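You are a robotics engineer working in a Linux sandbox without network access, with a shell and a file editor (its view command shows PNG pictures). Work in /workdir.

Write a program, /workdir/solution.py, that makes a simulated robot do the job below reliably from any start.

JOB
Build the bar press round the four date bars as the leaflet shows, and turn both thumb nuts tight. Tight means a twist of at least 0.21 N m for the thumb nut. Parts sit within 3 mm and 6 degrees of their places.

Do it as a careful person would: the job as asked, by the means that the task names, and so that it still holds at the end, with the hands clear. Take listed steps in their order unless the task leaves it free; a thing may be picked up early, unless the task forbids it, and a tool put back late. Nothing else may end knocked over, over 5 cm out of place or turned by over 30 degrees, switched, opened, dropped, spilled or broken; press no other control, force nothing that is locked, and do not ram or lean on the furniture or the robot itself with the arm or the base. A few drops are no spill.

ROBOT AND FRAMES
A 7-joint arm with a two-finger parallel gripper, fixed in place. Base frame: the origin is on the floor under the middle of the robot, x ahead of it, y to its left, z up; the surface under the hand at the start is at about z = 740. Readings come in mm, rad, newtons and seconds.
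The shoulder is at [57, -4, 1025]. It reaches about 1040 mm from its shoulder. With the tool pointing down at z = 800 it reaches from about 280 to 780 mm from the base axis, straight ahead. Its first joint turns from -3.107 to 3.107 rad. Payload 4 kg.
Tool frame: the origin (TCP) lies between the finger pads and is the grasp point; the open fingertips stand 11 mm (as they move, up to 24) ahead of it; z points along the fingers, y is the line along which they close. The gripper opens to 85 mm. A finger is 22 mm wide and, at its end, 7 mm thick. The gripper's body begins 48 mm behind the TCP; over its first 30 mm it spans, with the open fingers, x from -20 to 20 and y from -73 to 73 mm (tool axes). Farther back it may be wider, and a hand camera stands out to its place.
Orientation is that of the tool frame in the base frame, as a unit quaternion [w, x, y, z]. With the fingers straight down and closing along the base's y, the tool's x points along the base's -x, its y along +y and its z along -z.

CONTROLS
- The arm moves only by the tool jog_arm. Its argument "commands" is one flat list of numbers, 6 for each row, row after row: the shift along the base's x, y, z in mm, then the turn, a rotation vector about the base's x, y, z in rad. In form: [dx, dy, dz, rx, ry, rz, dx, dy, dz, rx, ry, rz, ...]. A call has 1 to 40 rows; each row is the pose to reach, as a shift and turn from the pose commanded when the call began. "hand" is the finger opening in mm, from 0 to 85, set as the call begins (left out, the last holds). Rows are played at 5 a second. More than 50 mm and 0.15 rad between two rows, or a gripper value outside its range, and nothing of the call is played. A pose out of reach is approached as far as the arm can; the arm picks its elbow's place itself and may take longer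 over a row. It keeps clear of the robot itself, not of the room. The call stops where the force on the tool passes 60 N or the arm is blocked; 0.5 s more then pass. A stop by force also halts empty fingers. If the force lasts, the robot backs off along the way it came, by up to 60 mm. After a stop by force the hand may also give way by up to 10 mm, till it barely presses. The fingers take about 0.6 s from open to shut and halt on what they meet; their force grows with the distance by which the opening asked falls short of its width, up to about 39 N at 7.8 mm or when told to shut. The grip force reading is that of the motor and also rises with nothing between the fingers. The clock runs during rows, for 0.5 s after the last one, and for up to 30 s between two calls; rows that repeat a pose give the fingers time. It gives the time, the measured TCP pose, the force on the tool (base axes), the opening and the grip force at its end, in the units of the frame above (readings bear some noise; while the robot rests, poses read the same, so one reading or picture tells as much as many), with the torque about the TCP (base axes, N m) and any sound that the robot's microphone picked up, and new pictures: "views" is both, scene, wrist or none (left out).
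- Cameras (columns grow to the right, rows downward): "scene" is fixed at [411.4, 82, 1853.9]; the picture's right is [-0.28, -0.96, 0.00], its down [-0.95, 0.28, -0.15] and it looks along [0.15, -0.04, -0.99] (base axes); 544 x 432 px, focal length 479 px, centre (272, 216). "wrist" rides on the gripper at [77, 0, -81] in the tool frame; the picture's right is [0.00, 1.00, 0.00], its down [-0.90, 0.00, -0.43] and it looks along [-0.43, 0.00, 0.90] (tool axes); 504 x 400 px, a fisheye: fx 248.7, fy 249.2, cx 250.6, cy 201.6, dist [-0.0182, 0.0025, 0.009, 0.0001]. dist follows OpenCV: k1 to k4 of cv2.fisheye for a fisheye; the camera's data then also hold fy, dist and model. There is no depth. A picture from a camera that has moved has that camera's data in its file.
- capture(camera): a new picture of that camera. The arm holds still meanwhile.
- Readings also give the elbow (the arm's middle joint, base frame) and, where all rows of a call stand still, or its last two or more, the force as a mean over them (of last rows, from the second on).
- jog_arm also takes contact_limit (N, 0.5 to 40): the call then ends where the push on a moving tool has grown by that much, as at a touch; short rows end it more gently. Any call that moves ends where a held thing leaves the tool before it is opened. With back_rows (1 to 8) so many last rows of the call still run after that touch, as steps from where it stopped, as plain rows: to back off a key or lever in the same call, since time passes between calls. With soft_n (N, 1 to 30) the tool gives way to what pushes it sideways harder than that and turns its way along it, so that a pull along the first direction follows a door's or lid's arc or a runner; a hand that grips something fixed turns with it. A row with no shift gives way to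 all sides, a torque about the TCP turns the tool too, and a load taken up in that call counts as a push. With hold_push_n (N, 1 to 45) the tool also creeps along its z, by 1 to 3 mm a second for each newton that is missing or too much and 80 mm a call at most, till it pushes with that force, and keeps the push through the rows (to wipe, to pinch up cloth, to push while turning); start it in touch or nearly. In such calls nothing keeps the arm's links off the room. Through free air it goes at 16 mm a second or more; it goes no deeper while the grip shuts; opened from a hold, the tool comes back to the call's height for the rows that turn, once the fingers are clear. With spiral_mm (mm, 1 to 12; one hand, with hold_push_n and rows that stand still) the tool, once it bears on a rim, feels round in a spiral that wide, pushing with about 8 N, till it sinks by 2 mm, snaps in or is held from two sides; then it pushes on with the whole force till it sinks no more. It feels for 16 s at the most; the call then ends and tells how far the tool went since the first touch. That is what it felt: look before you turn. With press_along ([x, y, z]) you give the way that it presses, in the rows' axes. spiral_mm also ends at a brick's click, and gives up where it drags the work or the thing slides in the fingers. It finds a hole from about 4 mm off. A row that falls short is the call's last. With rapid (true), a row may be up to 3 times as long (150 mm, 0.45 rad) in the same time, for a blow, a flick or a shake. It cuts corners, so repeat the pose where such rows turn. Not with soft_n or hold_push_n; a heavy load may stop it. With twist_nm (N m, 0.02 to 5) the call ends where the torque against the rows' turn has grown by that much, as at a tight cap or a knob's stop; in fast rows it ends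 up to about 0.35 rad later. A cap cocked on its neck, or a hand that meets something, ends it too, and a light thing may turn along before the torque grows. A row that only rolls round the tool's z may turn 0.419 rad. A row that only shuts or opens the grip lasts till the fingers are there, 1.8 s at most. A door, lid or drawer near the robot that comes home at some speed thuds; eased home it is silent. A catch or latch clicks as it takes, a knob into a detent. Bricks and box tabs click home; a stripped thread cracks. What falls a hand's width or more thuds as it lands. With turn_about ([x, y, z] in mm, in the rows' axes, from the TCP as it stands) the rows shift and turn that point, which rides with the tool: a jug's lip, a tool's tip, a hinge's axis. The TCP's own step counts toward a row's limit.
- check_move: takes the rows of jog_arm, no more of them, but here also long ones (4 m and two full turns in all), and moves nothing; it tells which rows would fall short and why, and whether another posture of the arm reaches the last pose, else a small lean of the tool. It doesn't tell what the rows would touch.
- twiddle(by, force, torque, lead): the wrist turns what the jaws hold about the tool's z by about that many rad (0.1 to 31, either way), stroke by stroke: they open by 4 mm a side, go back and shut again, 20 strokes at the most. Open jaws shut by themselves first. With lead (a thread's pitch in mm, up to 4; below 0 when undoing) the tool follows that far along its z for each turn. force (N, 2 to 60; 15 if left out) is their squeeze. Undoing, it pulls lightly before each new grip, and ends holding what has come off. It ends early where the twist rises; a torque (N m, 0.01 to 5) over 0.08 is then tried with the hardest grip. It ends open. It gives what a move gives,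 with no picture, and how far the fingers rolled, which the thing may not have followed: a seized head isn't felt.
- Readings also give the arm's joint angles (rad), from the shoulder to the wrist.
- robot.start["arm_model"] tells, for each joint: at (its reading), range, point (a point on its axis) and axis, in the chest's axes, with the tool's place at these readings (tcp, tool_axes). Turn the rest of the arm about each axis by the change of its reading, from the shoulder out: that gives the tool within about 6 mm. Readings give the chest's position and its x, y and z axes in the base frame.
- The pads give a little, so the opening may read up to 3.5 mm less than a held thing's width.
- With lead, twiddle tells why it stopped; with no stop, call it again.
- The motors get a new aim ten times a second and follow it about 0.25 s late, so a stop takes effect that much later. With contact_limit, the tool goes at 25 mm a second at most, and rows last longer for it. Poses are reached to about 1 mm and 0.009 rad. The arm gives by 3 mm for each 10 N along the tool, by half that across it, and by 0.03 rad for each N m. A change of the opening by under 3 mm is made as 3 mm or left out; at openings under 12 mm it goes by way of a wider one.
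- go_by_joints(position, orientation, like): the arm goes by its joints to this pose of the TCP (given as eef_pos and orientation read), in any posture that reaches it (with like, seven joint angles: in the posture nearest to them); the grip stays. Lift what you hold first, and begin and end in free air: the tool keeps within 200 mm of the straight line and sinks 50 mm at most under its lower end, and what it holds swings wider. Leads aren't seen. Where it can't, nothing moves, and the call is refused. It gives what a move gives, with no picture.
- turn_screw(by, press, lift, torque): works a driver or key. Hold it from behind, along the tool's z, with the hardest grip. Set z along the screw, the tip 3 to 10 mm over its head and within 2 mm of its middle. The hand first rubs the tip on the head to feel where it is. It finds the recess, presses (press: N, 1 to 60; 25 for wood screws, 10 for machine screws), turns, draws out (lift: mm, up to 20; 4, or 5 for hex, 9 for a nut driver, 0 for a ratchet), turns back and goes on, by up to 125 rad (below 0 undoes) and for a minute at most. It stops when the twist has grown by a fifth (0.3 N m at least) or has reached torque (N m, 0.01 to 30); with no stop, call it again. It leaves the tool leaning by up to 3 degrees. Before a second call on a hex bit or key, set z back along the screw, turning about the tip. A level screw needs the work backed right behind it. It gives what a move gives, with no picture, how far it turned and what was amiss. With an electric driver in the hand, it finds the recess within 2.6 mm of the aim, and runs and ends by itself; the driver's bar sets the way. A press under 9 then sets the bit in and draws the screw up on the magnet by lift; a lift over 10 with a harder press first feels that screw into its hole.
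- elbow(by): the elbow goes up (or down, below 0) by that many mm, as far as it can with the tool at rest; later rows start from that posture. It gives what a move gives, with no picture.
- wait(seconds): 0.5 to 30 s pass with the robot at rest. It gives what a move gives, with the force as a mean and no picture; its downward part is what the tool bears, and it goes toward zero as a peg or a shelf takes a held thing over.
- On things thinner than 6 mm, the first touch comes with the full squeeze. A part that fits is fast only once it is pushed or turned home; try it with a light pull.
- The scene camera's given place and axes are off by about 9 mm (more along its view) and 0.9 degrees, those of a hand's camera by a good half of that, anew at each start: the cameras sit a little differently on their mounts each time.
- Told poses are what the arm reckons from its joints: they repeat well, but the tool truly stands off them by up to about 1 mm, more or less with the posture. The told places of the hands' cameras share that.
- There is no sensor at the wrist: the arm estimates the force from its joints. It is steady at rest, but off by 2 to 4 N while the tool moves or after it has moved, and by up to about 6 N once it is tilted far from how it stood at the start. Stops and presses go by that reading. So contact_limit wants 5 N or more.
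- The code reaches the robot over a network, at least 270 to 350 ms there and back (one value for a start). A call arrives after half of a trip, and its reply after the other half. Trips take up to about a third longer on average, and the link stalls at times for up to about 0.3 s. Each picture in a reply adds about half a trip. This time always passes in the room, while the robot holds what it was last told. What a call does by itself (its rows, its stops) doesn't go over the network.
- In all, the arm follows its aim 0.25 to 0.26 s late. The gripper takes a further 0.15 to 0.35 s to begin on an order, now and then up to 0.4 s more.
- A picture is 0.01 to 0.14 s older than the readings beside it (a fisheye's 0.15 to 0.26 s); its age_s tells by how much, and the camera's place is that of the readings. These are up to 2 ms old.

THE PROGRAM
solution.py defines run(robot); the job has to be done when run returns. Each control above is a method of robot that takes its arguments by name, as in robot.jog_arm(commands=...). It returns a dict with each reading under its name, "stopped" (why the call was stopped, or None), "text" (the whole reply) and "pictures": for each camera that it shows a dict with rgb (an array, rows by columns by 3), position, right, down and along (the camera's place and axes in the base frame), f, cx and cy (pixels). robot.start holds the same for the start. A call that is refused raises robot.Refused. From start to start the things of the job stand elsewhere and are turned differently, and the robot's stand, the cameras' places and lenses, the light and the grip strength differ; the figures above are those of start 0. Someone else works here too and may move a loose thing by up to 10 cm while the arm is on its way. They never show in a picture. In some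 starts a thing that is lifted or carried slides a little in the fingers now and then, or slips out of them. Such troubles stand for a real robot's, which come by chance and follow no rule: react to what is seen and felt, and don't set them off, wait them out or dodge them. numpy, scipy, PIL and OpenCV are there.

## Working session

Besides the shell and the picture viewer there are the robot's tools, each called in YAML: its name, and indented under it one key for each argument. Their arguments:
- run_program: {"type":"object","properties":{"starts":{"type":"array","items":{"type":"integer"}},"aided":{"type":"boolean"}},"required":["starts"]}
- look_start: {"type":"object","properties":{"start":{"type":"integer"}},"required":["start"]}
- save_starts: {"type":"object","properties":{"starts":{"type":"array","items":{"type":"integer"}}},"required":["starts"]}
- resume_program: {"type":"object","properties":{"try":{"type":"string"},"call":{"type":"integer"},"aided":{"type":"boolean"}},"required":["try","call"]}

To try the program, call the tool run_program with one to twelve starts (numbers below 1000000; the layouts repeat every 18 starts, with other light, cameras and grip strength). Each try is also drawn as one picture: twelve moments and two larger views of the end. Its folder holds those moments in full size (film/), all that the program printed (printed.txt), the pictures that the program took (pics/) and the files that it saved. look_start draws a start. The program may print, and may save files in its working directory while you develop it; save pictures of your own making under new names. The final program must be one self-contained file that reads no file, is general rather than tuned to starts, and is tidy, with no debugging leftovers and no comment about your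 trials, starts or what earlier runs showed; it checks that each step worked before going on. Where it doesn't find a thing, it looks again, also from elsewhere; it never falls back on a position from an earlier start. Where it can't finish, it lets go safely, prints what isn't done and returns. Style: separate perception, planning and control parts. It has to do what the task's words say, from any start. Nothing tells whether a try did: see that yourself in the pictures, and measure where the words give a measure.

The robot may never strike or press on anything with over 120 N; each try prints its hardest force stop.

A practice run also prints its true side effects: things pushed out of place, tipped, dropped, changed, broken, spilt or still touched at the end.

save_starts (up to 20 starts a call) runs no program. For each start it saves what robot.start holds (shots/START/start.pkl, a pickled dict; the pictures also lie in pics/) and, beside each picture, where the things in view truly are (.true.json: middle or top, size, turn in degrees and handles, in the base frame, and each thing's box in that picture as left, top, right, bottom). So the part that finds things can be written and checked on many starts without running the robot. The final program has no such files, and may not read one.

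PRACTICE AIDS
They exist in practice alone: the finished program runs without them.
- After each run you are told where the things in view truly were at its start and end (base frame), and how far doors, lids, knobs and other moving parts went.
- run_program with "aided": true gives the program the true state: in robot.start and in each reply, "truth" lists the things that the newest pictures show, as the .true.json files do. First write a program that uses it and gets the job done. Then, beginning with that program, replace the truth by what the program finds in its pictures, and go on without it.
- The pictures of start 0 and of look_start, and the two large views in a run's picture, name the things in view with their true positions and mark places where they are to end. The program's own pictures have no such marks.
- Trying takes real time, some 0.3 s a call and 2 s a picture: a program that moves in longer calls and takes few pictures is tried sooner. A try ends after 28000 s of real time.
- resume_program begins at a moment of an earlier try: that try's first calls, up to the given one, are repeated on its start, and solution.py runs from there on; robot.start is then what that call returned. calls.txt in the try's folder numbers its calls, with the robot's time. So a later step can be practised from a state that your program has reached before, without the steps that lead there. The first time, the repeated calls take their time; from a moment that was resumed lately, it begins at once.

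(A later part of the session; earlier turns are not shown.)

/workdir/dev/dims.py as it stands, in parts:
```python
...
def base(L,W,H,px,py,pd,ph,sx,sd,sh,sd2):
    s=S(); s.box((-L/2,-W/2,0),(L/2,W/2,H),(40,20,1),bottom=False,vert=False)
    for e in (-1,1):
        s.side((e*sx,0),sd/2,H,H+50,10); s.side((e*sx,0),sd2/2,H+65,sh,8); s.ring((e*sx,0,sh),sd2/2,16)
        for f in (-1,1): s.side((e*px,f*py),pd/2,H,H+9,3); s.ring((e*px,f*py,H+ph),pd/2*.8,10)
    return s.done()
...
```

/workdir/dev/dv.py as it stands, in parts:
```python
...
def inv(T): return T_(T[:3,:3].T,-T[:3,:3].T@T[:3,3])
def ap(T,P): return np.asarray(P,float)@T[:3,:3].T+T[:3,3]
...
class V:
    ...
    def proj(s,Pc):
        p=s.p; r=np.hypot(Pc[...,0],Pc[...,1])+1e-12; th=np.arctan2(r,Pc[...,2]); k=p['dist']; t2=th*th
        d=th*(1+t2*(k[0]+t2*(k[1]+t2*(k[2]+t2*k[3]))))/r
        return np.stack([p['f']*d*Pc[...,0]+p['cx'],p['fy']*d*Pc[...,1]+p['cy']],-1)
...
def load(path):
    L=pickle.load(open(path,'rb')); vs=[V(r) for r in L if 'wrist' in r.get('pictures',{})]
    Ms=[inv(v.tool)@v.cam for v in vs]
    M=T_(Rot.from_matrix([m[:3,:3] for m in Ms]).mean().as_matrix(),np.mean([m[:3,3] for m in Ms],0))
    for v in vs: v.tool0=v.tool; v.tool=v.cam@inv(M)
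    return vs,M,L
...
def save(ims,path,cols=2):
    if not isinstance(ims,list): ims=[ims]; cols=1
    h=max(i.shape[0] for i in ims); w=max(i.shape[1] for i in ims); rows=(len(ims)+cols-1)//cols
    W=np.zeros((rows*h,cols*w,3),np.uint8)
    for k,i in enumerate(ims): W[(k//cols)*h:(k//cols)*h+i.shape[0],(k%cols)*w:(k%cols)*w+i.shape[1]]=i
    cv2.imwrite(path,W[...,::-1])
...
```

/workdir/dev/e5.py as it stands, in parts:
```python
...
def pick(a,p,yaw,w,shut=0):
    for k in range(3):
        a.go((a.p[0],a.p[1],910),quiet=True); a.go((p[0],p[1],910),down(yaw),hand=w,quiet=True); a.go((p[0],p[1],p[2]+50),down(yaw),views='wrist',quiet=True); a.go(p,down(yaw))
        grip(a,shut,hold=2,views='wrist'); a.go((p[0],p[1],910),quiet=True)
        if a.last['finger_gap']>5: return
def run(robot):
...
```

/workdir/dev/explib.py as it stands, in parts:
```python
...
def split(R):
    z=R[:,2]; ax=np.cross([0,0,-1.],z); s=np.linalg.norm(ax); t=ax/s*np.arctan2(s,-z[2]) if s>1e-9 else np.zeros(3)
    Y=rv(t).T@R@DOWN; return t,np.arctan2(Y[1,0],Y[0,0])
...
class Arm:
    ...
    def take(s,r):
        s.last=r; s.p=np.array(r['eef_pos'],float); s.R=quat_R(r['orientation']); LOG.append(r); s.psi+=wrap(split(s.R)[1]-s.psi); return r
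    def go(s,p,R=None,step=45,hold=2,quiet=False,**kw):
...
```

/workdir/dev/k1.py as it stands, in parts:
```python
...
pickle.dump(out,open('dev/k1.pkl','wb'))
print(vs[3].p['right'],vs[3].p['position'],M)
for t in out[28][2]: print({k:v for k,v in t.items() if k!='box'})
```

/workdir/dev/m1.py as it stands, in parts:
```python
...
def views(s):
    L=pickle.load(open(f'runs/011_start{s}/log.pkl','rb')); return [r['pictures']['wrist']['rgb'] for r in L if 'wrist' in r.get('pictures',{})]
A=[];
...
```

View /workdir/tmp/a.png

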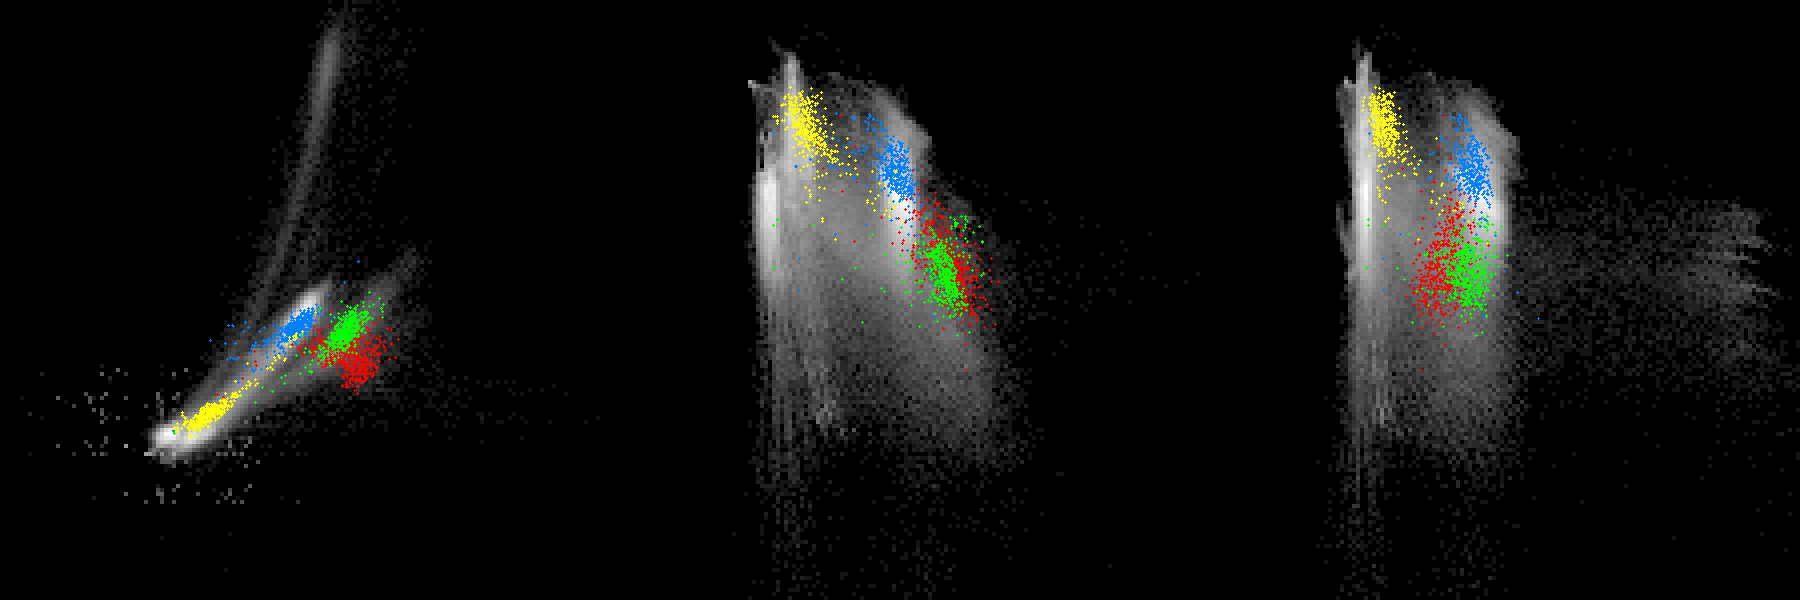

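```bash
cd /workdir; cat > dev/k3.py <<'E'
import sys; sys.path.insert(0,'dev')
from dv import *
out=pickle.load(open('dev/k1.pkl','rb')); ims=[]
for s in (20,28,30,33):
    vs,M,L=load(f'runs/011_start{s}/log.pkl')
    for v in vs: v.tool[:3,3]=v.r['eef_pos']
    acc=0;W=0
    xs=np.arange(1000,300,-1.5); ys=np.arange(650,-650,-1.5); Yg,Xg=np.meshgrid(ys,xs); P=np.stack([Xg,Yg,748+0*Xg],-1)
    for v in vs[1:7]:
        Pc=ap(inv(v.tool@out[s][0]),P); uv=v.proj(Pc).astype(np.float32); im=cv2.remap(v.rgb,uv[...,0],uv[...,1],cv2.INTER_LINEAR).astype(float)
        w=((uv[...,1]<235)&(uv[...,1]>2)&(np.hypot(uv[...,0]-250,uv[...,1]-200)<250))*(300/np.linalg.norm(Pc,axis=-1))**16
        acc=acc+im*w[...,None]; W=W+w
    im=(acc/(W[...,None]+1e-20)).astype(np.uint8)
    for x in range(300,1000,50):
        for y in range(-650,650,50): cv2.circle(im,(int((650-y)/1.5),int((1000-x)/1.5)),1,(0,0,255),-1)
    ims.append(im)
save(ims,'tmp/a.png',2)
E
python3 dev/k3.py
```

```text
(no output)
```

View /workdir/tmp/a.png

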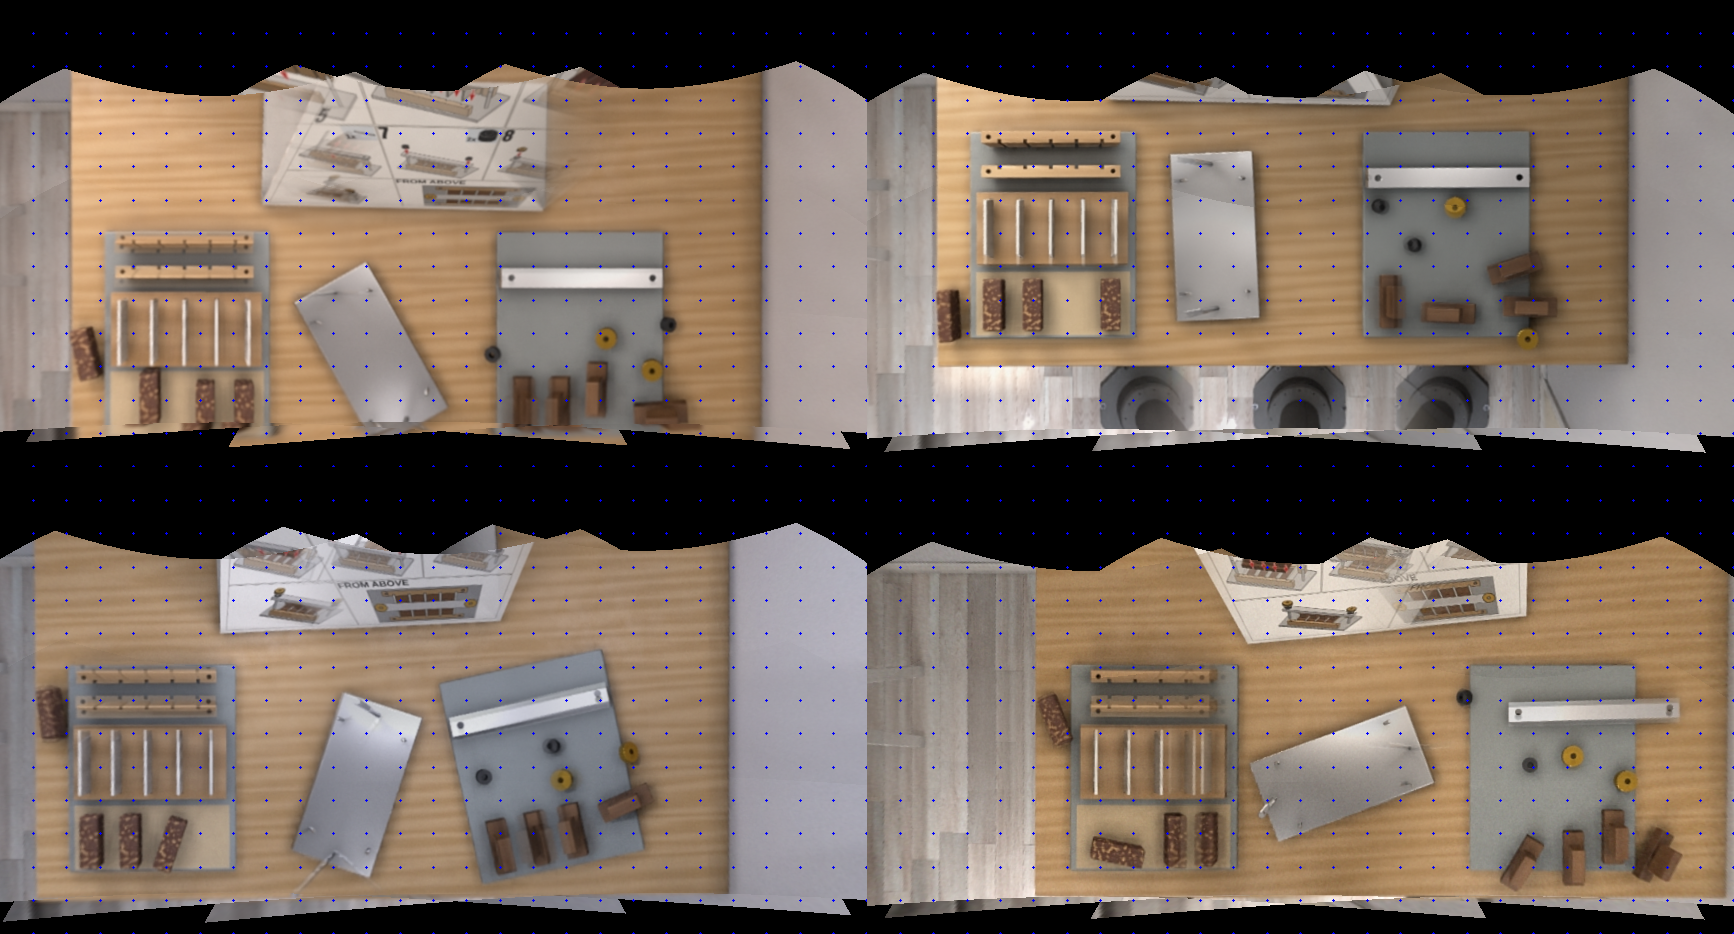

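```bash
cd /workdir; cat > src/10_geometry.py <<'E'
"""Builds the bar press round four date bars and turns both thumb nuts tight.

The file has five parts: geometry, models of the things, perception (hand camera only), planning and
control. Lengths are in mm and angles in rad. A "place" is a 4x4 matrix from a thing's frame to the
robot's base frame.
"""
import itertools
import re
from dataclasses import dataclass, field

import cv2
import numpy as np
from scipy.spatial.transform import Rotation

# ======================================================================================================
# Geometry
# ======================================================================================================

X, Y, Z = np.eye(3)
DEG = np.pi / 180


def pose(position=(0, 0, 0), turn=(0, 0, 0)):
    """A place from a position and a rotation vector or matrix."""
    turn = np.asarray(turn, float)
    place = np.eye(4)
    place[:3, :3] = turn if turn.ndim == 2 else cv2.Rodrigues(turn)[0]
    place[:3, 3] = position
    return place


def inverse(place):
    return pose(-place[:3, :3].T @ place[:3, 3], place[:3, :3].T)


def apply(place, points):
    return np.asarray(points, float) @ place[:3, :3].T + place[:3, 3]


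def shifted(place, by):
    return pose(by) @ place


def nudged(place, pivot, step):
    """The place after a shift step[:3] and a turn step[3:], both given in the pivot's frame."""
    return pivot @ pose(step[:3], step[3:6]) @ inverse(pivot) @ place


def rotation_vector(place):
    return Rotation.from_matrix(place[:3, :3]).as_rotvec()


def tilt(place):
    """The angle between the frame's z axis and the vertical."""
    return np.arccos(np.clip(place[2, 2], -1, 1))


def heading(vector):
    return np.arctan2(vector[1], vector[0])


def wrap(angle):
    return (angle + np.pi) % (2 * np.pi) - np.pi


def unit(vectors):
    return vectors / (np.linalg.norm(vectors, axis=-1, keepdims=True) + 1e-12)


def turn_between(a, b):
    """The rotation vector that takes the unit vector a to b by the shortest way."""
    axis = np.cross(a, b)
    return unit(axis) * np.arctan2(np.linalg.norm(axis), a @ b)


def ramp(value, zero, one):
    return np.clip((value - zero) / (one - zero), 0, 1)


@dataclass
class Solid:
    """A box, or a cylinder along z, round the origin of its place."""
    place: np.ndarray
    half: np.ndarray
    round: bool = False

    def moved(self, place, grow=0.0):
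        return Solid(place @ self.place, self.half + grow, self.round)

    def distance(self, points):
        """The points' distances from the surface, below zero inside."""
        local = np.abs((points - self.place[:3, 3]) @ self.place[:3, :3])
        if self.round:
            beyond = np.stack([np.hypot(local[:, 0], local[:, 1]) - self.half[0], local[:, 2] - self.half[2]], 1)
        else:
            beyond = local - self.half
        return np.linalg.norm(np.maximum(beyond, 0), axis=1) + np.minimum(beyond.max(1), 0)

    def hides(self, eye, points):
        """Which of the points it hides from the eye."""
        start = (eye - self.place[:3, 3]) @ self.place[:3, :3]
        rays = (points - eye) @ self.place[:3, :3] + 1e-9
        low, high = (-self.half - start) / rays, (self.half - start) / rays
        enter, leave = np.minimum(low, high).max(1), np.maximum(low, high).min(1)
        if self.round:
            square = (rays[:, :2] ** 2).sum(1)
            nearest = -(rays[:, :2] @ start[:2]) / square
            chord = np.sqrt(np.maximum(nearest ** 2 - (start[:2] @ start[:2] - self.half[0] ** 2) / square, 0))
            enter, leave = np.maximum(enter, nearest - chord), np.minimum(leave, nearest + chord)
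        return np.maximum(enter, 0) < np.minimum(leave, 1)

    def surface(self, spacing):
        """Points that cover its surface."""
        counts = np.ceil(2 * self.half / spacing).astype(int) + 1
        grid = np.stack(np.meshgrid(*[np.linspace(-1, 1, n) for n in counts]), -1).reshape(-1, 3)
        grid = grid[np.abs(grid).max(1) > 0.999]
        if self.round:
            grid[:, :2] = unit(grid[:, :2]) * np.abs(grid[:, :2]).max(1, keepdims=True)
        return apply(self.place, grid * self.half)


def box(length, width, bottom, top, x=0.0, y=0.0):
    return Solid(pose((x, y, (bottom + top) / 2)), np.array([length, width, top - bottom]) / 2)


def post(diameter, bottom, top, x=0.0, y=0.0):
    return Solid(pose((x, y, (bottom + top) / 2)), np.array([diameter, diameter, top - bottom]) / 2, True)


E
cat > src/20_models.py <<'E'
# ======================================================================================================
# Models of the things and of the hand
# ======================================================================================================

@dataclass
class Edges:
    """Points on edges, with the edge's direction and the normals of the two faces that meet there."""
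    points: np.ndarray
    along: np.ndarray
    first: np.ndarray
    second: np.ndarray
    smooth: np.ndarray  # lines on a round face, which only show where they form its outline

    def __getitem__(self, which):
        return Edges(*[column[which] for column in vars(self).values()])

    def moved(self, place):
        turn = place[:3, :3].T
        return Edges(apply(place, self.points), self.along @ turn, self.first @ turn, self.second @ turn, self.smooth)


def stations(half, spacing):
    count = max(2, round(2 * half / spacing))
    return ((np.arange(count) + 0.5) / count * 2 - 1) * half


def circle(count, start=0.0):
    angles = (np.arange(count) + start) * 2 * np.pi / count
    return np.stack([np.cos(angles), np.sin(angles), 0 * angles], 1)


def rim(centre, radius, face, spacing, hole=False):
    for out in circle(max(12, round(2 * np.pi * radius / spacing))):
        yield centre + radius * out, np.cross(Z, out), face, -out if hole else out, False


def edges_of(solid, spacing):
    centre, half = solid.place[:3, 3], solid.half
    if solid.round:
        for face in (Z, -Z):
            yield from rim(centre + face * half[2], half[0], face, spacing)
        for out, before, after in zip(circle(32), circle(32, -0.5), circle(32, 0.5)):
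            for height in stations(half[2], spacing):
                yield centre + half[0] * out + height * Z, Z, before, after, True
        return
    for along, one, two in ((X, Y, Z), (Y, X, Z), (Z, X, Y)):
        for first, second in itertools.product((one, -one), (two, -two)):
            for station in stations(half @ along, spacing):
                yield centre + (first + second) * half + station * along, along, first, second, False


@dataclass(eq=False)
class Shape:
    """A kind of thing. Its origin is under its middle, x runs along it and z is up as it is built in."""
    name: str
    colour: str
    solids: list
    holes: tuple = ()  # x and diameter of holes that run through along z
    spacing: float = 4.0
    turns: int = 2  # in how many turns about z it looks the same

    def __post_init__(self):
        corners = np.array([s.place[:3, 3] + side * s.half for s in self.solids for side in (-1, 1)])
        self.size = np.ptp(corners, axis=0)
        self.centre = Z * self.size[2] / 2
        self.skin = np.vstack([solid.surface(self.spacing) for solid in self.solids])
        rows = [row for solid in self.solids for row in edges_of(solid, self.spacing)]
        edges = Edges(*map(np.array, zip(*rows)))
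        filled = sum(self.contains(edges.points + 0.2 * (a * edges.first + b * edges.second))
                     for a, b in ((1, 1), (1, -1), (-1, 1)))
        rows = [row for row, count in zip(rows, filled) if row[4] or count in (0, 2)]
        for (x, diameter), (height, face) in itertools.product(self.holes, ((self.size[2], Z), (0, -Z))):
            rows += rim(x * X + height * Z, diameter / 2, face, 1.5, hole=True)
        self.edges = Edges(*map(np.array, zip(*rows)))

    def contains(self, points):
        return np.any([solid.distance(points) < 0 for solid in self.solids], axis=0).astype(int)

    def equals(self, place):
        """The places in which it looks the same as in this one."""
        return [place @ pose(turn=Z * 2 * np.pi * k / self.turns) for k in range(self.turns)]

    def resting(self, turn):
        """Its place when it lies on z = 0 with its middle over the origin, turned so."""
        place = pose(turn=turn) @ pose(-self.centre)
        return shifted(place, -Z * apply(place, self.skin)[:, 2].min())


TABLE_Z = 740.0
STUD_X, STUD_TOP = 108.0, 102.0
PIN_X, PIN_Y = 85.0, 48.0
BASE_TOP = 10.0
GROOVES = (0.0, -35.0, 35.0, -70.0, 70.0)
CELLS = (-17.5, 17.5, -52.5, 52.5)

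MAT = Shape("mat", "grey", [box(307, 248, 0, 8)], spacing=12)
BASE = Shape("base", "grey",
             [box(250, 125, 0, BASE_TOP)]
             + [post(8, BASE_TOP, STUD_TOP, x) for x in (-STUD_X, STUD_X)]
             + [post(5.6, BASE_TOP, 23, x, y) for x in (-PIN_X, PIN_X) for y in (-PIN_Y, PIN_Y)], spacing=5)
WALL = Shape("wall", "wood",
             [box(190, 11, 0, 28, y=-2.5)]
             + [box(29.8, 5, 0, 28, x, 5.5) for x in CELLS] + [box(22.4, 5, 0, 28, x, 5.5) for x in (-83.8, 83.8)],
             holes=((-PIN_X, 6.8), (PIN_X, 6.8)), turns=1)
PLATE = Shape("plate", "grey", [box(88, 4, 0, 32)])
BAR = Shape("bar", "brown", [box(75, 27, 0, 20)], spacing=3)
BLOCK = Shape("block", "brown", [box(78, 29, 0, 12), box(44, 18, 12, 34)], spacing=3)
BEAM = Shape("beam", "grey", [box(244, 28, 0, 14)], holes=((-STUD_X, 10), (STUD_X, 10)), spacing=5)
SPACER = Shape("spacer", "black", [post(22, 0, 12)], holes=((0, 9.4),), spacing=2, turns=24)
NUT = Shape("nut", "brass", [post(16, 0, 5), post(29.5, 5, 16)], holes=((0, 8.7),), spacing=2, turns=24)
PARTS = {WALL: 2, PLATE: 5, BAR: 4, BLOCK: 4, BEAM: 1, SPACER: 2, NUT: 2}


@dataclass(eq=False)
class Thing:
    shape: Shape
    place: np.ndarray
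    score: float = 0.0  # how well the pictures bear it out, from 0 to 1

    @property
    def centre(self):
        return apply(self.place, self.shape.centre)

    def solids(self, grow=0.0):
        return [solid.moved(self.place, grow) for solid in self.shape.solids]


def finger_reach(gap):
    """How far the fingertips stand ahead of the TCP."""
    return 24.3 - 57.15 * (1 - np.sqrt(1 - (gap / 114.3 - 0.1) ** 2))


def link(start, end, width, thickness):
    """A link of a finger between two joints, which are given as y and z in the tool's frame."""
    start, end = np.array([0, *start]), np.array([0, *end])
    return Solid(pose((start + end) / 2, X * np.arctan2(end[2] - start[2], end[1] - start[1])),
                 np.array([width, np.linalg.norm(end - start) + thickness, thickness]) / 2)


def gripper(gap):
    """The fingers and the palm in the tool's frame."""
    tip, inner = finger_reach(gap), gap / 2
    solids = [box(40, 84, -80, -50)]
    for side in (-1, 1):
        knuckle = (side * (inner + 25.5), tip - 51.3)
        solids += [box(22, 7.6, tip - 38, tip, y=side * (inner + 3.8)),
                   link((side * (inner + 7.5), tip - 42), knuckle, 27, 11),
                   link(knuckle, (side * (55.5 + 0.08 * gap), -64 - 0.28 * gap), 27, 11),
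                   link((side * 13, -77.5), (side * (inner + 7.5), tip - 44.4), 39, 12)]
    return solids


WRIST = [post(88, -330, -80), box(65, 80, -130, -66, x=72)]


E
cat > src/30_camera.py <<'E'
# ======================================================================================================
# Perception: the hand camera
# ======================================================================================================

def tones(light):
    """Log brightness, red against green and green against blue, from linear RGB."""
    red, green, blue = np.moveaxis(np.log(255 * np.maximum(light, 0) ** (1 / 2.2) + 8), -1, 0)
    return np.stack([(red + green + blue) / 3, red - green, green - blue], -1)


def likeness(colour, tone):
    """How much these tones, taken relative to the table's wood, look like the colour: 0 to 1."""
    bright = tone[..., 0]
    warm = 1 + 1.55 * tone[..., 1] + 2.05 * tone[..., 2]  # 0 for grey, 1 for wood
    red = 0.8 * tone[..., 1] - 0.6 * tone[..., 2]
    if colour == "grey":
        return ramp(warm, 0.7, 0.4) * ramp(bright, -1.0, -0.6)
    if colour == "black":
        return ramp(warm, 0.7, 0.4) * ramp(bright, -0.3, -0.7)
    if colour == "brass":
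        return ramp(red, -0.05, -0.13)
    if colour == "brown":
        return ramp(red, 0.025, 0.055) * ramp(warm, 0.25, 0.5) * ramp(bright, 0.15, -0.1)
    return ramp(warm, 0.4, 0.65) * ramp(np.abs(red), 0.065, 0.035)


def edge_strength(step):
    """How clear an edge with this step in tone is: 0 to 1."""
    square = (step ** 2) @ np.array([1.0, 2.5, 2.5], np.float32)
    return square / (square + 0.08 ** 2)


def picture_axes(picture):
    return Rotation.from_matrix(np.column_stack([picture[k] for k in ("right", "down", "along")])).as_matrix()


def tool_place(reply):
    return pose(reply["eef_pos"], Rotation.from_quat(np.roll(reply["orientation"], -1)).as_matrix())


class Camera:
    """The hand camera: its lens, its place on the tool, and the tone in which it shows the table."""

    def __init__(self, start):
        self.lens = start["pictures"]["wrist"]
        self.told_mount = inverse(tool_place(start)) @ pose(self.lens["position"], picture_axes(self.lens))
        self.mount = self.told_mount
        self.wood = None

    def balance(self, views):
        """Takes the table's tone from views that mostly show the table."""
        tone = np.vstack([view.sample for view in views])
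        warmth = tone[:, 1] + tone[:, 2]
        warm = tone[warmth > np.percentile(warmth, 98) - 0.2]
        self.wood = np.median(warm, axis=0)

    def pixels(self, points):
        """The pixels of points in the camera's frame."""
        radius = np.hypot(points[..., 0], points[..., 1]) + 1e-9
        angle = np.arctan2(radius, points[..., 2])
        scale = angle * np.polyval([*self.lens["dist"][::-1], 1], angle ** 2) / radius
        return np.stack([self.lens["f"] * scale * points[..., 0] + self.lens["cx"],
                         self.lens["fy"] * scale * points[..., 1] + self.lens["cy"]], -1)


class View:
    """One picture, with the place of the tool that took it."""

    def __init__(self, camera, reply):
        picture = reply["pictures"]["wrist"]
        self.camera = camera
        self.tool = pose(reply["eef_pos"], picture_axes(picture) @ camera.told_mount[:3, :3].T)
        self.hand = [solid.moved(self.tool, 1.0) for solid in gripper(reply["finger_gap"])]
        self.light = cv2.GaussianBlur((picture["rgb"].astype(np.float32) / 255) ** 2.2, (0, 0), 0.5)
        self.sample = tones(self.light[20:220:4, 80:-80:4]).reshape(-1, 3)

    @property
    def eye(self):
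        return self.tool @ self.camera.mount

    def wood(self):
        """The table's tone, as bright as it is in this picture."""
        wood = self.camera.wood
        table = np.abs(self.sample[:, 1:] - wood[1:]).max(1) < 0.04
        bright = np.percentile(self.sample[table, 0], 60) if table.sum() > 200 else wood[0]
        return np.array([bright, wood[1], wood[2]], np.float32)

    def pixels(self, points):
        return self.camera.pixels(apply(inverse(self.eye), points))

    def margin(self, pixels):
        """How far the pixels lie inside the picture and its lens's circle."""
        half = np.array(self.light.shape[1::-1]) / 2
        off = np.abs(pixels - half)
        return np.minimum((half - off).min(-1), 1.03 * half[0] - np.linalg.norm(off, axis=-1))

    def at(self, pixels):
        pixels = pixels.astype(np.float32)
        return cv2.remap(self.light, pixels[..., 0], pixels[..., 1], cv2.INTER_LINEAR, borderMode=cv2.BORDER_REPLICATE)


E
cat > src/31_fit.py <<'E'
# ======================================================================================================
# Perception: fitting models to the edges in pictures
# ======================================================================================================

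@dataclass
class Marks:
    """A model's visible edge points in one view, and the picture's edges that lie across each of them."""
    points: np.ndarray
    slopes: np.ndarray  # pixels across the edge for each mm that the point moves
    offsets: np.ndarray  # pixels from the point to each of the picture's edges
    strengths: np.ndarray

    def motion(self, pivot):
        """Pixels across the edges for each unit of a step in the pivot's frame."""
        turn = pivot[:3, :3]
        return np.hstack([self.slopes @ turn, np.cross(self.points - pivot[:3, 3], self.slopes) @ turn])


def visible_edges(view, thing, screens):
    eye = view.eye[:3, 3]
    edges = thing.shape.edges.moved(thing.place)
    first, second = [((eye - edges.points) * face).sum(1) > 0 for face in (edges.first, edges.second)]
    edges = edges[np.where(edges.smooth, first ^ second, first | second)]
    edges = edges[view.margin(view.pixels(edges.points)) > 4]
    for solid in thing.solids(-0.4) + view.hand + screens:
        edges = edges[~solid.hides(eye, edges.points)]
    return edges


def in_the_way(view, thing, others):
    """The solids of those other things that can hide a part of this one."""
    eye = view.eye[:3, 3]

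    def cone(some):
        ray = some.centre - eye
        return unit(ray), np.arcsin(min(1, np.linalg.norm(some.shape.size) / 2 / np.linalg.norm(ray)))

    axis, angle = cone(thing)
    near = [other for other in others
            if other is not thing and np.arccos(min(1, cone(other)[0] @ axis)) < angle + cone(other)[1]]
    return [solid for other in near for solid in other.solids(-0.4)]


def find_marks(view, thing, others, radius, count):
    """Looks up to radius pixels to both sides of the thing's edges, for the count best edges there."""
    edges = visible_edges(view, thing, in_the_way(view, thing, others))
    if not len(edges.points):
        return Marks(edges.points, edges.points, np.zeros((0, count)), np.zeros((0, count)))
    pixels = view.pixels(edges.points)
    derivative = np.stack([view.pixels(edges.points + 0.1 * axis) - pixels for axis in (X, Y, Z)], -1) / 0.1
    along = unit(np.einsum("nij,nj->ni", derivative, edges.along))
    across = along[:, ::-1] * (-1, 1)
    slopes = np.einsum("nij,ni->nj", derivative, across)
    outward = np.where(((edges.first + edges.second) * slopes).sum(1) < 0, -1, 1)[:, None]
    across, slopes = across * outward, slopes * outward

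    steps = np.arange(-radius - 2, radius + 2.1, 0.5)
    line = pixels[:, None] + steps[:, None] * across[:, None]
    light = sum(view.at(line + side * along[:, None]) for side in (-1.2, 0, 1.2)) / 3
    change = light[:, 2:] - light[:, :-2]
    change = np.linalg.norm(change - 0.5 * change.mean(-1, keepdims=True), axis=-1)
    before, middle, after = change[:, 2:-4], change[:, 3:-3], change[:, 4:-2]
    offsets = steps[4:-4] + np.clip(0.25 * (before - after) / np.minimum(before - 2 * middle + after, -1e-9), -1, 1)

    tone = tones(light) - view.wood()
    colour = likeness(thing.shape.colour, tone)
    inside, outside = colour[:, :-8], colour[:, 8:]
    sight = view.eye[:3, 3] - edges.points
    crease = ((sight * edges.first).sum(1) > 0) & ((sight * edges.second).sum(1) > 0)
    suits = np.where(crease[:, None], 0.15 + 0.425 * (inside + outside), (0.15 + 0.85 * inside) * (1 - 0.35 * outside))
    strengths = edge_strength(tone[:, 7:-1] - tone[:, 1:-7]) * suits * ((middle >= before) & (middle > after))
    best = np.argsort(-strengths, axis=1)[:, :count]
    return Marks(edges.points, slopes, np.take_along_axis(offsets, best, 1), np.take_along_axis(strengths, best, 1))


def agreement(motion, offsets, strengths, steps, width):
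    """For each step and mark: the weight of the edge that suits it best, and the way left to that edge."""
    gaps = offsets.astype(np.float32) - (steps @ motion.T).astype(np.float32)[..., None]
    weights = strengths.astype(np.float32) / (1 + (gaps / np.float32(width)) ** 2) ** 2
    best = weights.argmax(-1)[..., None]
    return np.take_along_axis(weights, best, -1)[..., 0], np.take_along_axis(gaps, best, -1)[..., 0]


def best_step(motion, offsets, strengths, spread, so_far, widths, tries):
    """The step that lays most marks onto edges, climbing from many starts within the spread."""
    steps = np.random.default_rng(0).normal(size=(tries, len(spread))) * spread - so_far
    steps[0] = 0
    products = (motion[:, :, None] * motion[:, None]).reshape(len(motion), -1)

    def keep_best(count, width, every=1):
        weights, _ = agreement(motion[::every], offsets[::every], strengths[::every], steps, width)
        return steps[np.argsort((((steps + so_far) / spread) ** 2).sum(1) / 2 - every * weights.sum(1))[:count]]

    steps = keep_best(32, widths[0], 1 + len(motion) // 120)
    for width in widths:
        for _ in range(3):
            weights, gaps = agreement(motion, offsets, strengths, steps, width)
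            weights = weights * 2 / width ** 2
            curvature = (weights @ products).reshape(len(steps), len(spread), -1) + np.diag(spread ** -2.0)
            pull = (weights * gaps) @ motion - (steps + so_far) / spread ** 2
            steps = steps + np.linalg.solve(curvature, pull[..., None])[..., 0]
        steps = keep_best(max(1, len(steps) // 2), width)
    return steps[0]


def spread_of(shift, height, lean, turn):
    """How far a guess may be off: sideways and in height in mm, in lean and about z in degrees."""
    return np.array([shift, shift, height, lean * DEG, lean * DEG, turn * DEG]) + 1e-5


def stacked(marks):
    return np.vstack([m.offsets for m in marks]), np.vstack([m.strengths for m in marks])


def fit(things, views, spread, others=(), pivot=None):
    """Moves the things, as one rigid body, onto the views' edges. Gives them anew, each with its score.

    The spread holds in the pivot's frame, or else in the base's axes about the first thing's centre.
    """
    pivot = pose(things[0].centre) if pivot is None else pivot
    others = [other for other in others if other not in things]
    scale = max(view.camera.lens["f"] / np.linalg.norm(view.eye[:3, 3] - pivot[:3, 3]) for view in views)
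    wide = int(np.clip(2 * scale * max(spread[:3].max(), spread[3:].max() * things[0].shape.size.max() / 2), 4, 24))
    total = np.zeros(6)
    for radius, widths, tries in ((wide, (max(2, wide / 4), 2, 1.3), 1500), (4, (1.5, 1), 1), (2, (1,), 1)):
        moved = [Thing(thing.shape, nudged(thing.place, pivot, total)) for thing in things]
        marks = [find_marks(view, thing, moved + others, radius, 2 + radius // 5) for thing in moved for view in views]
        motion = np.vstack([m.motion(pivot @ pose(total[:3])) for m in marks])
        if len(motion) < 10:
            return moved
        step = best_step(motion, *stacked(marks), spread, total, widths, tries)
        total = total + step
    weights = agreement(motion, *stacked(marks), step[None], 2.0)[0][0]
    ends = np.cumsum([len(m.points) for m in marks])[len(views) - 1::len(views)]
    return [Thing(thing.shape, nudged(thing.place, pivot, total), float(own.sum() / (len(own) + 5)))
            for thing, own in zip(things, np.split(weights, ends))]


def calibrate(camera, base, views):
    """Finds the camera's true place on the tool, and with it the base's place, from views of the base."""
    plate = Shape("plate of the base", BASE.colour, BASE.solids[:1])
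    plate.edges = plate.edges[plate.edges.points[:, 2] > BASE_TOP - 0.1]
    spread = np.concatenate([spread_of(8, 0.5, 0, 2), spread_of(5, 5, 0.5, 0.5)])
    total = np.zeros(12)
    place = base.place
    for radius, widths, tries in ((24, (10, 6, 4), 300), (10, (4, 3, 2), 1), (4, (2, 1), 1), (2, (1,), 1)):
        marks = [find_marks(view, Thing(plate, place), [], radius, 2 + radius // 5) for view in views]
        motion = np.vstack([np.hstack([m.motion(place), -m.motion(view.eye)]) for m, view in zip(marks, views)])
        step = best_step(motion, *stacked(marks), spread, total, widths, tries)
        total = total + step
        place = base.place @ pose(total[:3], total[3:6])
        camera.mount = camera.told_mount @ pose(total[6:9], total[9:])
    return Thing(BASE, place, float(agreement(motion, *stacked(marks), step[None], 2.0)[0].mean()))


E
cat > src/32_find.py <<'E'
# ======================================================================================================
# Perception: finding things
# ======================================================================================================

class Chart:
    """A rectangle of the table as seen from straight above, put together from views."""
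    CELL = 1.5

    def __init__(self, views, low, high):
        self.views = views
        self.grid = np.stack(np.meshgrid(*[np.arange(a, b, self.CELL) for a, b in zip(low, high)], indexing="ij"), -1)
        self.levels = {}

    def tone(self, height):
        """The tones of what lies at this height; the nearer a view, the more it counts."""
        if height not in self.levels:
            points = np.dstack([self.grid, np.full(self.grid.shape[:2], height)])
            total, weights = 0, 1e-9
            for view in self.views:
                pixels = view.pixels(points)
                clear = np.minimum(view.margin(pixels), view.camera.lens["cy"] + 32 - pixels[..., 1])
                weight = ramp(clear, 0, 15) * (300 / np.linalg.norm(points - view.eye[:3, 3], axis=-1)) ** 12
                total = total + weight[..., None] * (tones(view.at(pixels)) - view.wood())
                weights = weights + weight[..., None]
            self.levels[height] = (total / weights).astype(np.float32)
        return self.levels[height]

    def outlines(self, colour, height, directions):
        """For each direction: where a face of this colour has an edge that looks out that way."""
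        def slide(layer, by):
            matrix = np.array([[1, 0, -by[1] / self.CELL], [0, 1, -by[0] / self.CELL]])
            return cv2.warpAffine(layer, matrix, layer.shape[1::-1], borderMode=cv2.BORDER_REPLICATE)

        tone = self.tone(height)
        like = likeness(colour, tone).astype(np.float32)
        maps = []
        for out in directions:
            step = slide(tone, 1.5 * out) - slide(tone, -1.5 * out)
            side = np.cross(Z, out)
            clear = edge_strength(step) * (1 - 0.7 * edge_strength((slide(tone, side) - slide(tone, -side)) / 2))
            maps.append(cv2.dilate(clear * (0.15 + 0.85 * slide(like, -2 * out)) * (1 - 0.35 * slide(like, 3 * out)),
                                   np.ones((3, 3), np.uint8)))
        return maps

    def guesses(self, shape, rest, count):
        """Up to count likely places of a shape that lies so, best first."""
        edges = shape.edges.moved(rest)
        edges = edges[(edges.first[:, 2] > 0.9) | (edges.second[:, 2] > 0.9)]
        if shape is BASE:
            edges = edges[edges.points[:, 2] < rest[2, 3] + BASE_TOP + 1]
        edges = edges[np.linspace(0, len(edges.points) - 1, min(len(edges.points), 70)).astype(int)]
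        heights = np.round(edges.points[:, 2] / 2) * 2
        facing = heading((edges.first + edges.second).T)
        pad = int(np.linalg.norm(shape.size) / 2 / self.CELL) + 2
        maps = {height: [np.pad(layer, pad) for layer in self.outlines(shape.colour, height, circle(16))]
                for height in set(heights)}
        rows, columns = self.grid.shape[:2]
        best, angles = np.zeros((rows, columns), np.float32), np.zeros((rows, columns), np.float32)
        for angle in np.arange(0, 2 * np.pi / max(shape.turns, 2), max(5 / shape.size[0], 2 * DEG)):
            cells = np.round(apply(pose(turn=Z * angle), edges.points) / self.CELL).astype(int) + pad
            score = np.zeros_like(best)
            for (row, column, _), height, way in zip(cells, heights, np.round((facing + angle) * 8 / np.pi) % 16):
                score += maps[height][int(way)][row:row + rows, column:column + columns]
            angles[score > best] = angle
            best = np.maximum(best, score)
        apart = 2 * int(max(shape.size[1] / 2, 8) / self.CELL) + 1
        peaks = np.argwhere((best == cv2.dilate(best, np.ones((apart, apart), np.uint8))) & (best > 0.25 * len(heights)))
        peaks = sorted(map(tuple, peaks), key=lambda peak: -best[peak])[:count]
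        return [Thing(shape, pose((*self.grid[peak], 0), Z * angles[peak]) @ rest, best[peak] / len(heights))
                for peak in peaks]


E
cat > dev/h.py <<'E'
"""offline harness: exec the src pieces"""
import glob, pickle, sys, time, os
os.environ['OMP_NUM_THREADS']='1'; os.environ['OPENBLAS_NUM_THREADS']='1'
_src=''.join(open(f).read() for f in sorted(glob.glob('/workdir/src/[0-8]*.py')))
open('/workdir/tmp/_all.py','w').write(_src)
sys.path.insert(0,'/workdir/tmp')
from _all import *
import _all
np.set_printoptions(suppress=True,linewidth=200,precision=2)
SURV=[18,19,20,22,25,26,27,28,30,31,33,35]
def load(path):
    L=pickle.load(open(path,'rb')); cam=Camera(L[0]); vs=[]
    for r in L:
        if 'wrist' in r.get('pictures',{}):
            v=View(cam,r); v.r=r; v.rgb=r['pictures']['wrist']['rgb']; vs.append(v)
    return cam,vs,L
def truths(L):
    tr=[]
    for r in L:
        for t in r.get('truth',[]):
            if not any(q['name']==t['name'] and np.linalg.norm(np.subtract(q['centre'],t['centre']))<6 for q in tr): tr.append(t)
    return tr
def desc(t): return f"{t.shape.name:6s} {t.centre[0]:6.1f} {t.centre[1]:6.1f} {t.centre[2]:5.1f} yaw {heading(t.place[:3,0])/DEG:6.1f} tilt {tilt(t.place)/DEG:4.1f} s {t.score:.2f}"
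COL={'mat':(255,255,255),'base':(255,0,255),'wall':(0,255,0),'plate':(255,0,0),'bar':(0,255,255),'block':(255,255,0),'beam':(255,0,255),'spacer':(0,255,0),'nut':(0,0,255)}
def show(v,things,scale=2,crop=None,label=True,others=None,r=12):
    x0,y0,x1,y1=crop or (0,0,504,400)
    im=cv2.resize(v.rgb[y0:y1,x0:x1],None,fx=scale,fy=scale,interpolation=cv2.INTER_CUBIC)
    for t in things:
        P=v.pixels(visible_edges(v,t,in_the_way(v,t,things if others is None else others)).points); c=COL.get(t.shape.name,(255,0,255))
        for u in P: cv2.circle(im,(int(((u[0]-x0+.5)*scale-.5)*16),int(((u[1]-y0+.5)*scale-.5)*16)),r,c,-1,cv2.LINE_AA,4)
        if len(P) and label: u=(P.mean(0)-(x0,y0))*scale; cv2.putText(im,f'{t.score*100:.0f}',(int(u[0])-8,int(u[1])),0,.45,c,1,cv2.LINE_AA)
    return im
def around(v,t,things=None,size=(120,90),scale=3,**kw):
    c=np.clip(v.pixels(t.centre).astype(int),np.array(size)//2,np.array([504,400])-np.array(size)//2)
    return show(v,things or [t],scale,(c[0]-size[0]//2,c[1]-size[1]//2,c[0]+size[0]//2,c[1]+size[1]//2),**kw)
def save(ims,path,cols=2):
    if not isinstance(ims,list): ims=[ims]; cols=1
    h=max(i.shape[0] for i in ims); w=max(i.shape[1] for i in ims); rows=(len(ims)+cols-1)//cols
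    W=np.zeros((rows*h,cols*w,3),np.uint8)
    for k,i in enumerate(ims): W[(k//cols)*h:(k//cols)*h+i.shape[0],(k%cols)*w:(k%cols)*w+i.shape[1]]=i
    cv2.imwrite(path,W[...,::-1])
E
cat > dev/t1.py <<'E'
from h import *
K=pickle.load(open('/workdir/dev/k1.pkl','rb'))
for s in SURV:
    cam,vs,L=load(f'/workdir/runs/011_start{s}/log.pkl'); t0=time.time()
    cam.balance(vs[1:7]); ch=Chart(vs[1:7],(300,-700),(950,700))
    g=ch.guesses(BASE,pose(Z*TABLE_Z),3); t1=time.time()
    m=ch.guesses(MAT,pose(Z*TABLE_Z),4); t2=time.time()
    b=calibrate(cam,g[0],vs[7:10] if s in (26,30,35) else vs[7:])
    print(s,cam.wood,[round(float(t.score),2) for t in g],[round(float(t.score),2) for t in m],desc(b),cam.mount[:3,3],K[s][0][:3,3],K[s][1][:3,3],round(t1-t0,1),round(t2-t1,1),round(time.time()-t2,1))
E
cd dev; python3 t1.py
```

```text
18 [4.8  0.29 0.32] [0.92, 0.62, 0.6] [0.84, 0.72, 0.52, 0.47] base    671.3   44.3 790.8 yaw  167.2 tilt  0.0 s 0.89 [ 82.79   0.79 -85.16] [ 82.57   0.73 -83.96] [671.47  44.21 749.71] 1.2 1.1 0.1
19 [4.89 0.21 0.34] [0.96, 0.67, 0.65] [0.88, 0.76, 0.52, 0.5] base    672.1   34.6 791.4 yaw  158.5 tilt  0.0 s 0.91 [ 79.84  -1.22 -80.29] [ 79.87  -1.93 -79.26] [672.15  34.61 750.5 ] 1.1 1.1 0.1
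20 [4.93 0.23 0.3 ] [0.81, 0.65, 0.65] [0.82, 0.64, 0.48, 0.42] base    468.6   93.7 790.0 yaw   29.2 tilt  0.0 s 0.81 [ 81.61   5.36 -77.47] [ 82.05   5.41 -76.74] [468.61  93.64 749.44] 1.0 1.1 0.1
22 [5.02 0.21 0.24] [0.9, 0.7, 0.62] [0.9, 0.81, 0.45, 0.44] base    530.6    0.3 791.2 yaw    9.8 tilt  0.0 s 0.82 [ 73.43   4.03 -82.57] [ 73.42   2.99 -82.2 ] [530.74   0.21 750.48] 1.1 1.1 0.1
25 [5.08 0.21 0.3 ] [0.89, 0.76, 0.65] [0.82, 0.8, 0.46, 0.45] base    508.8   76.9 790.8 yaw   79.4 tilt  0.0 s 0.91 [ 73.22  -4.35 -77.04] [ 73.73  -3.85 -76.16] [508.84  76.81 749.9 ] 1.1 1.1 0.1
26 [4.86 0.24 0.3 ] [0.96, 0.71, 0.61] [0.82, 0.75, 0.52, 0.47] base    658.2  -11.4 790.6 yaw   89.3 tilt  0.0 s 0.93 [ 75.95   2.15 -79.48] [ 75.79   0.97 -75.66] [658.59 -11.05 746.85] 1.1 1.1 0.0
27 [4.9  0.25 0.33] [0.9, 0.6, 0.55] [0.82, 0.81, 0.51, 0.47] base    635.4   19.6 790.5 yaw  170.4 tilt  0.0 s 0.80 [ 69.71   2.77 -86.51] [ 71.51   2.78 -85.62] [635.66  19.65 749.49] 1.2 1.1 0.1
28 [4.81 0.21 0.3 ] [0.94, 0.66, 0.66] [0.87, 0.75, 0.52, 0.49] base    646.4  129.0 791.3 yaw    2.9 tilt  0.0 s 0.85 [ 71.28  -2.27 -76.67] [ 71.55  -2.25 -75.84] [646.37 128.96 750.68] 1.2 1.1 0.1
30 [4.92 0.18 0.21] [0.9, 0.65, 0.65] [0.85, 0.83, 0.51, 0.46] base    524.2  113.5 791.3 yaw  161.3 tilt  0.0 s 0.86 [ 78.99   3.7  -87.94] [ 79.28   2.59 -87.88] [524.4  113.76 751.5 ] 1.2 1.3 0.0
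31 [4.91 0.2  0.29] [0.93, 0.69, 0.6] [0.86, 0.78, 0.5, 0.5] base    572.5   35.4 790.9 yaw  161.5 tilt  0.0 s 0.86 [ 77.23  -3.11 -83.51] [ 77.25  -3.27 -82.07] [572.59  35.19 749.44] 1.3 1.2 0.1
33 [4.87 0.23 0.33] [0.94, 0.74, 0.63] [0.84, 0.8, 0.5, 0.47] base    540.5  -61.8 790.4 yaw  110.5 tilt  0.0 s 0.89 [ 69.23   7.45 -76.6 ] [ 69.47   6.97 -76.32] [540.64 -61.87 749.86] 1.1 1.2 0.1
35 [4.71 0.24 0.32] [0.88, 0.66, 0.65] [0.93, 0.81, 0.49, 0.49] base    585.6   68.2 790.8 yaw   46.1 tilt  0.0 s 0.88 [ 73.15   1.74 -85.49] [ 72.38   0.33 -86.61] [585.58  68.28 751.06] 1.1 1.2 0.0
```

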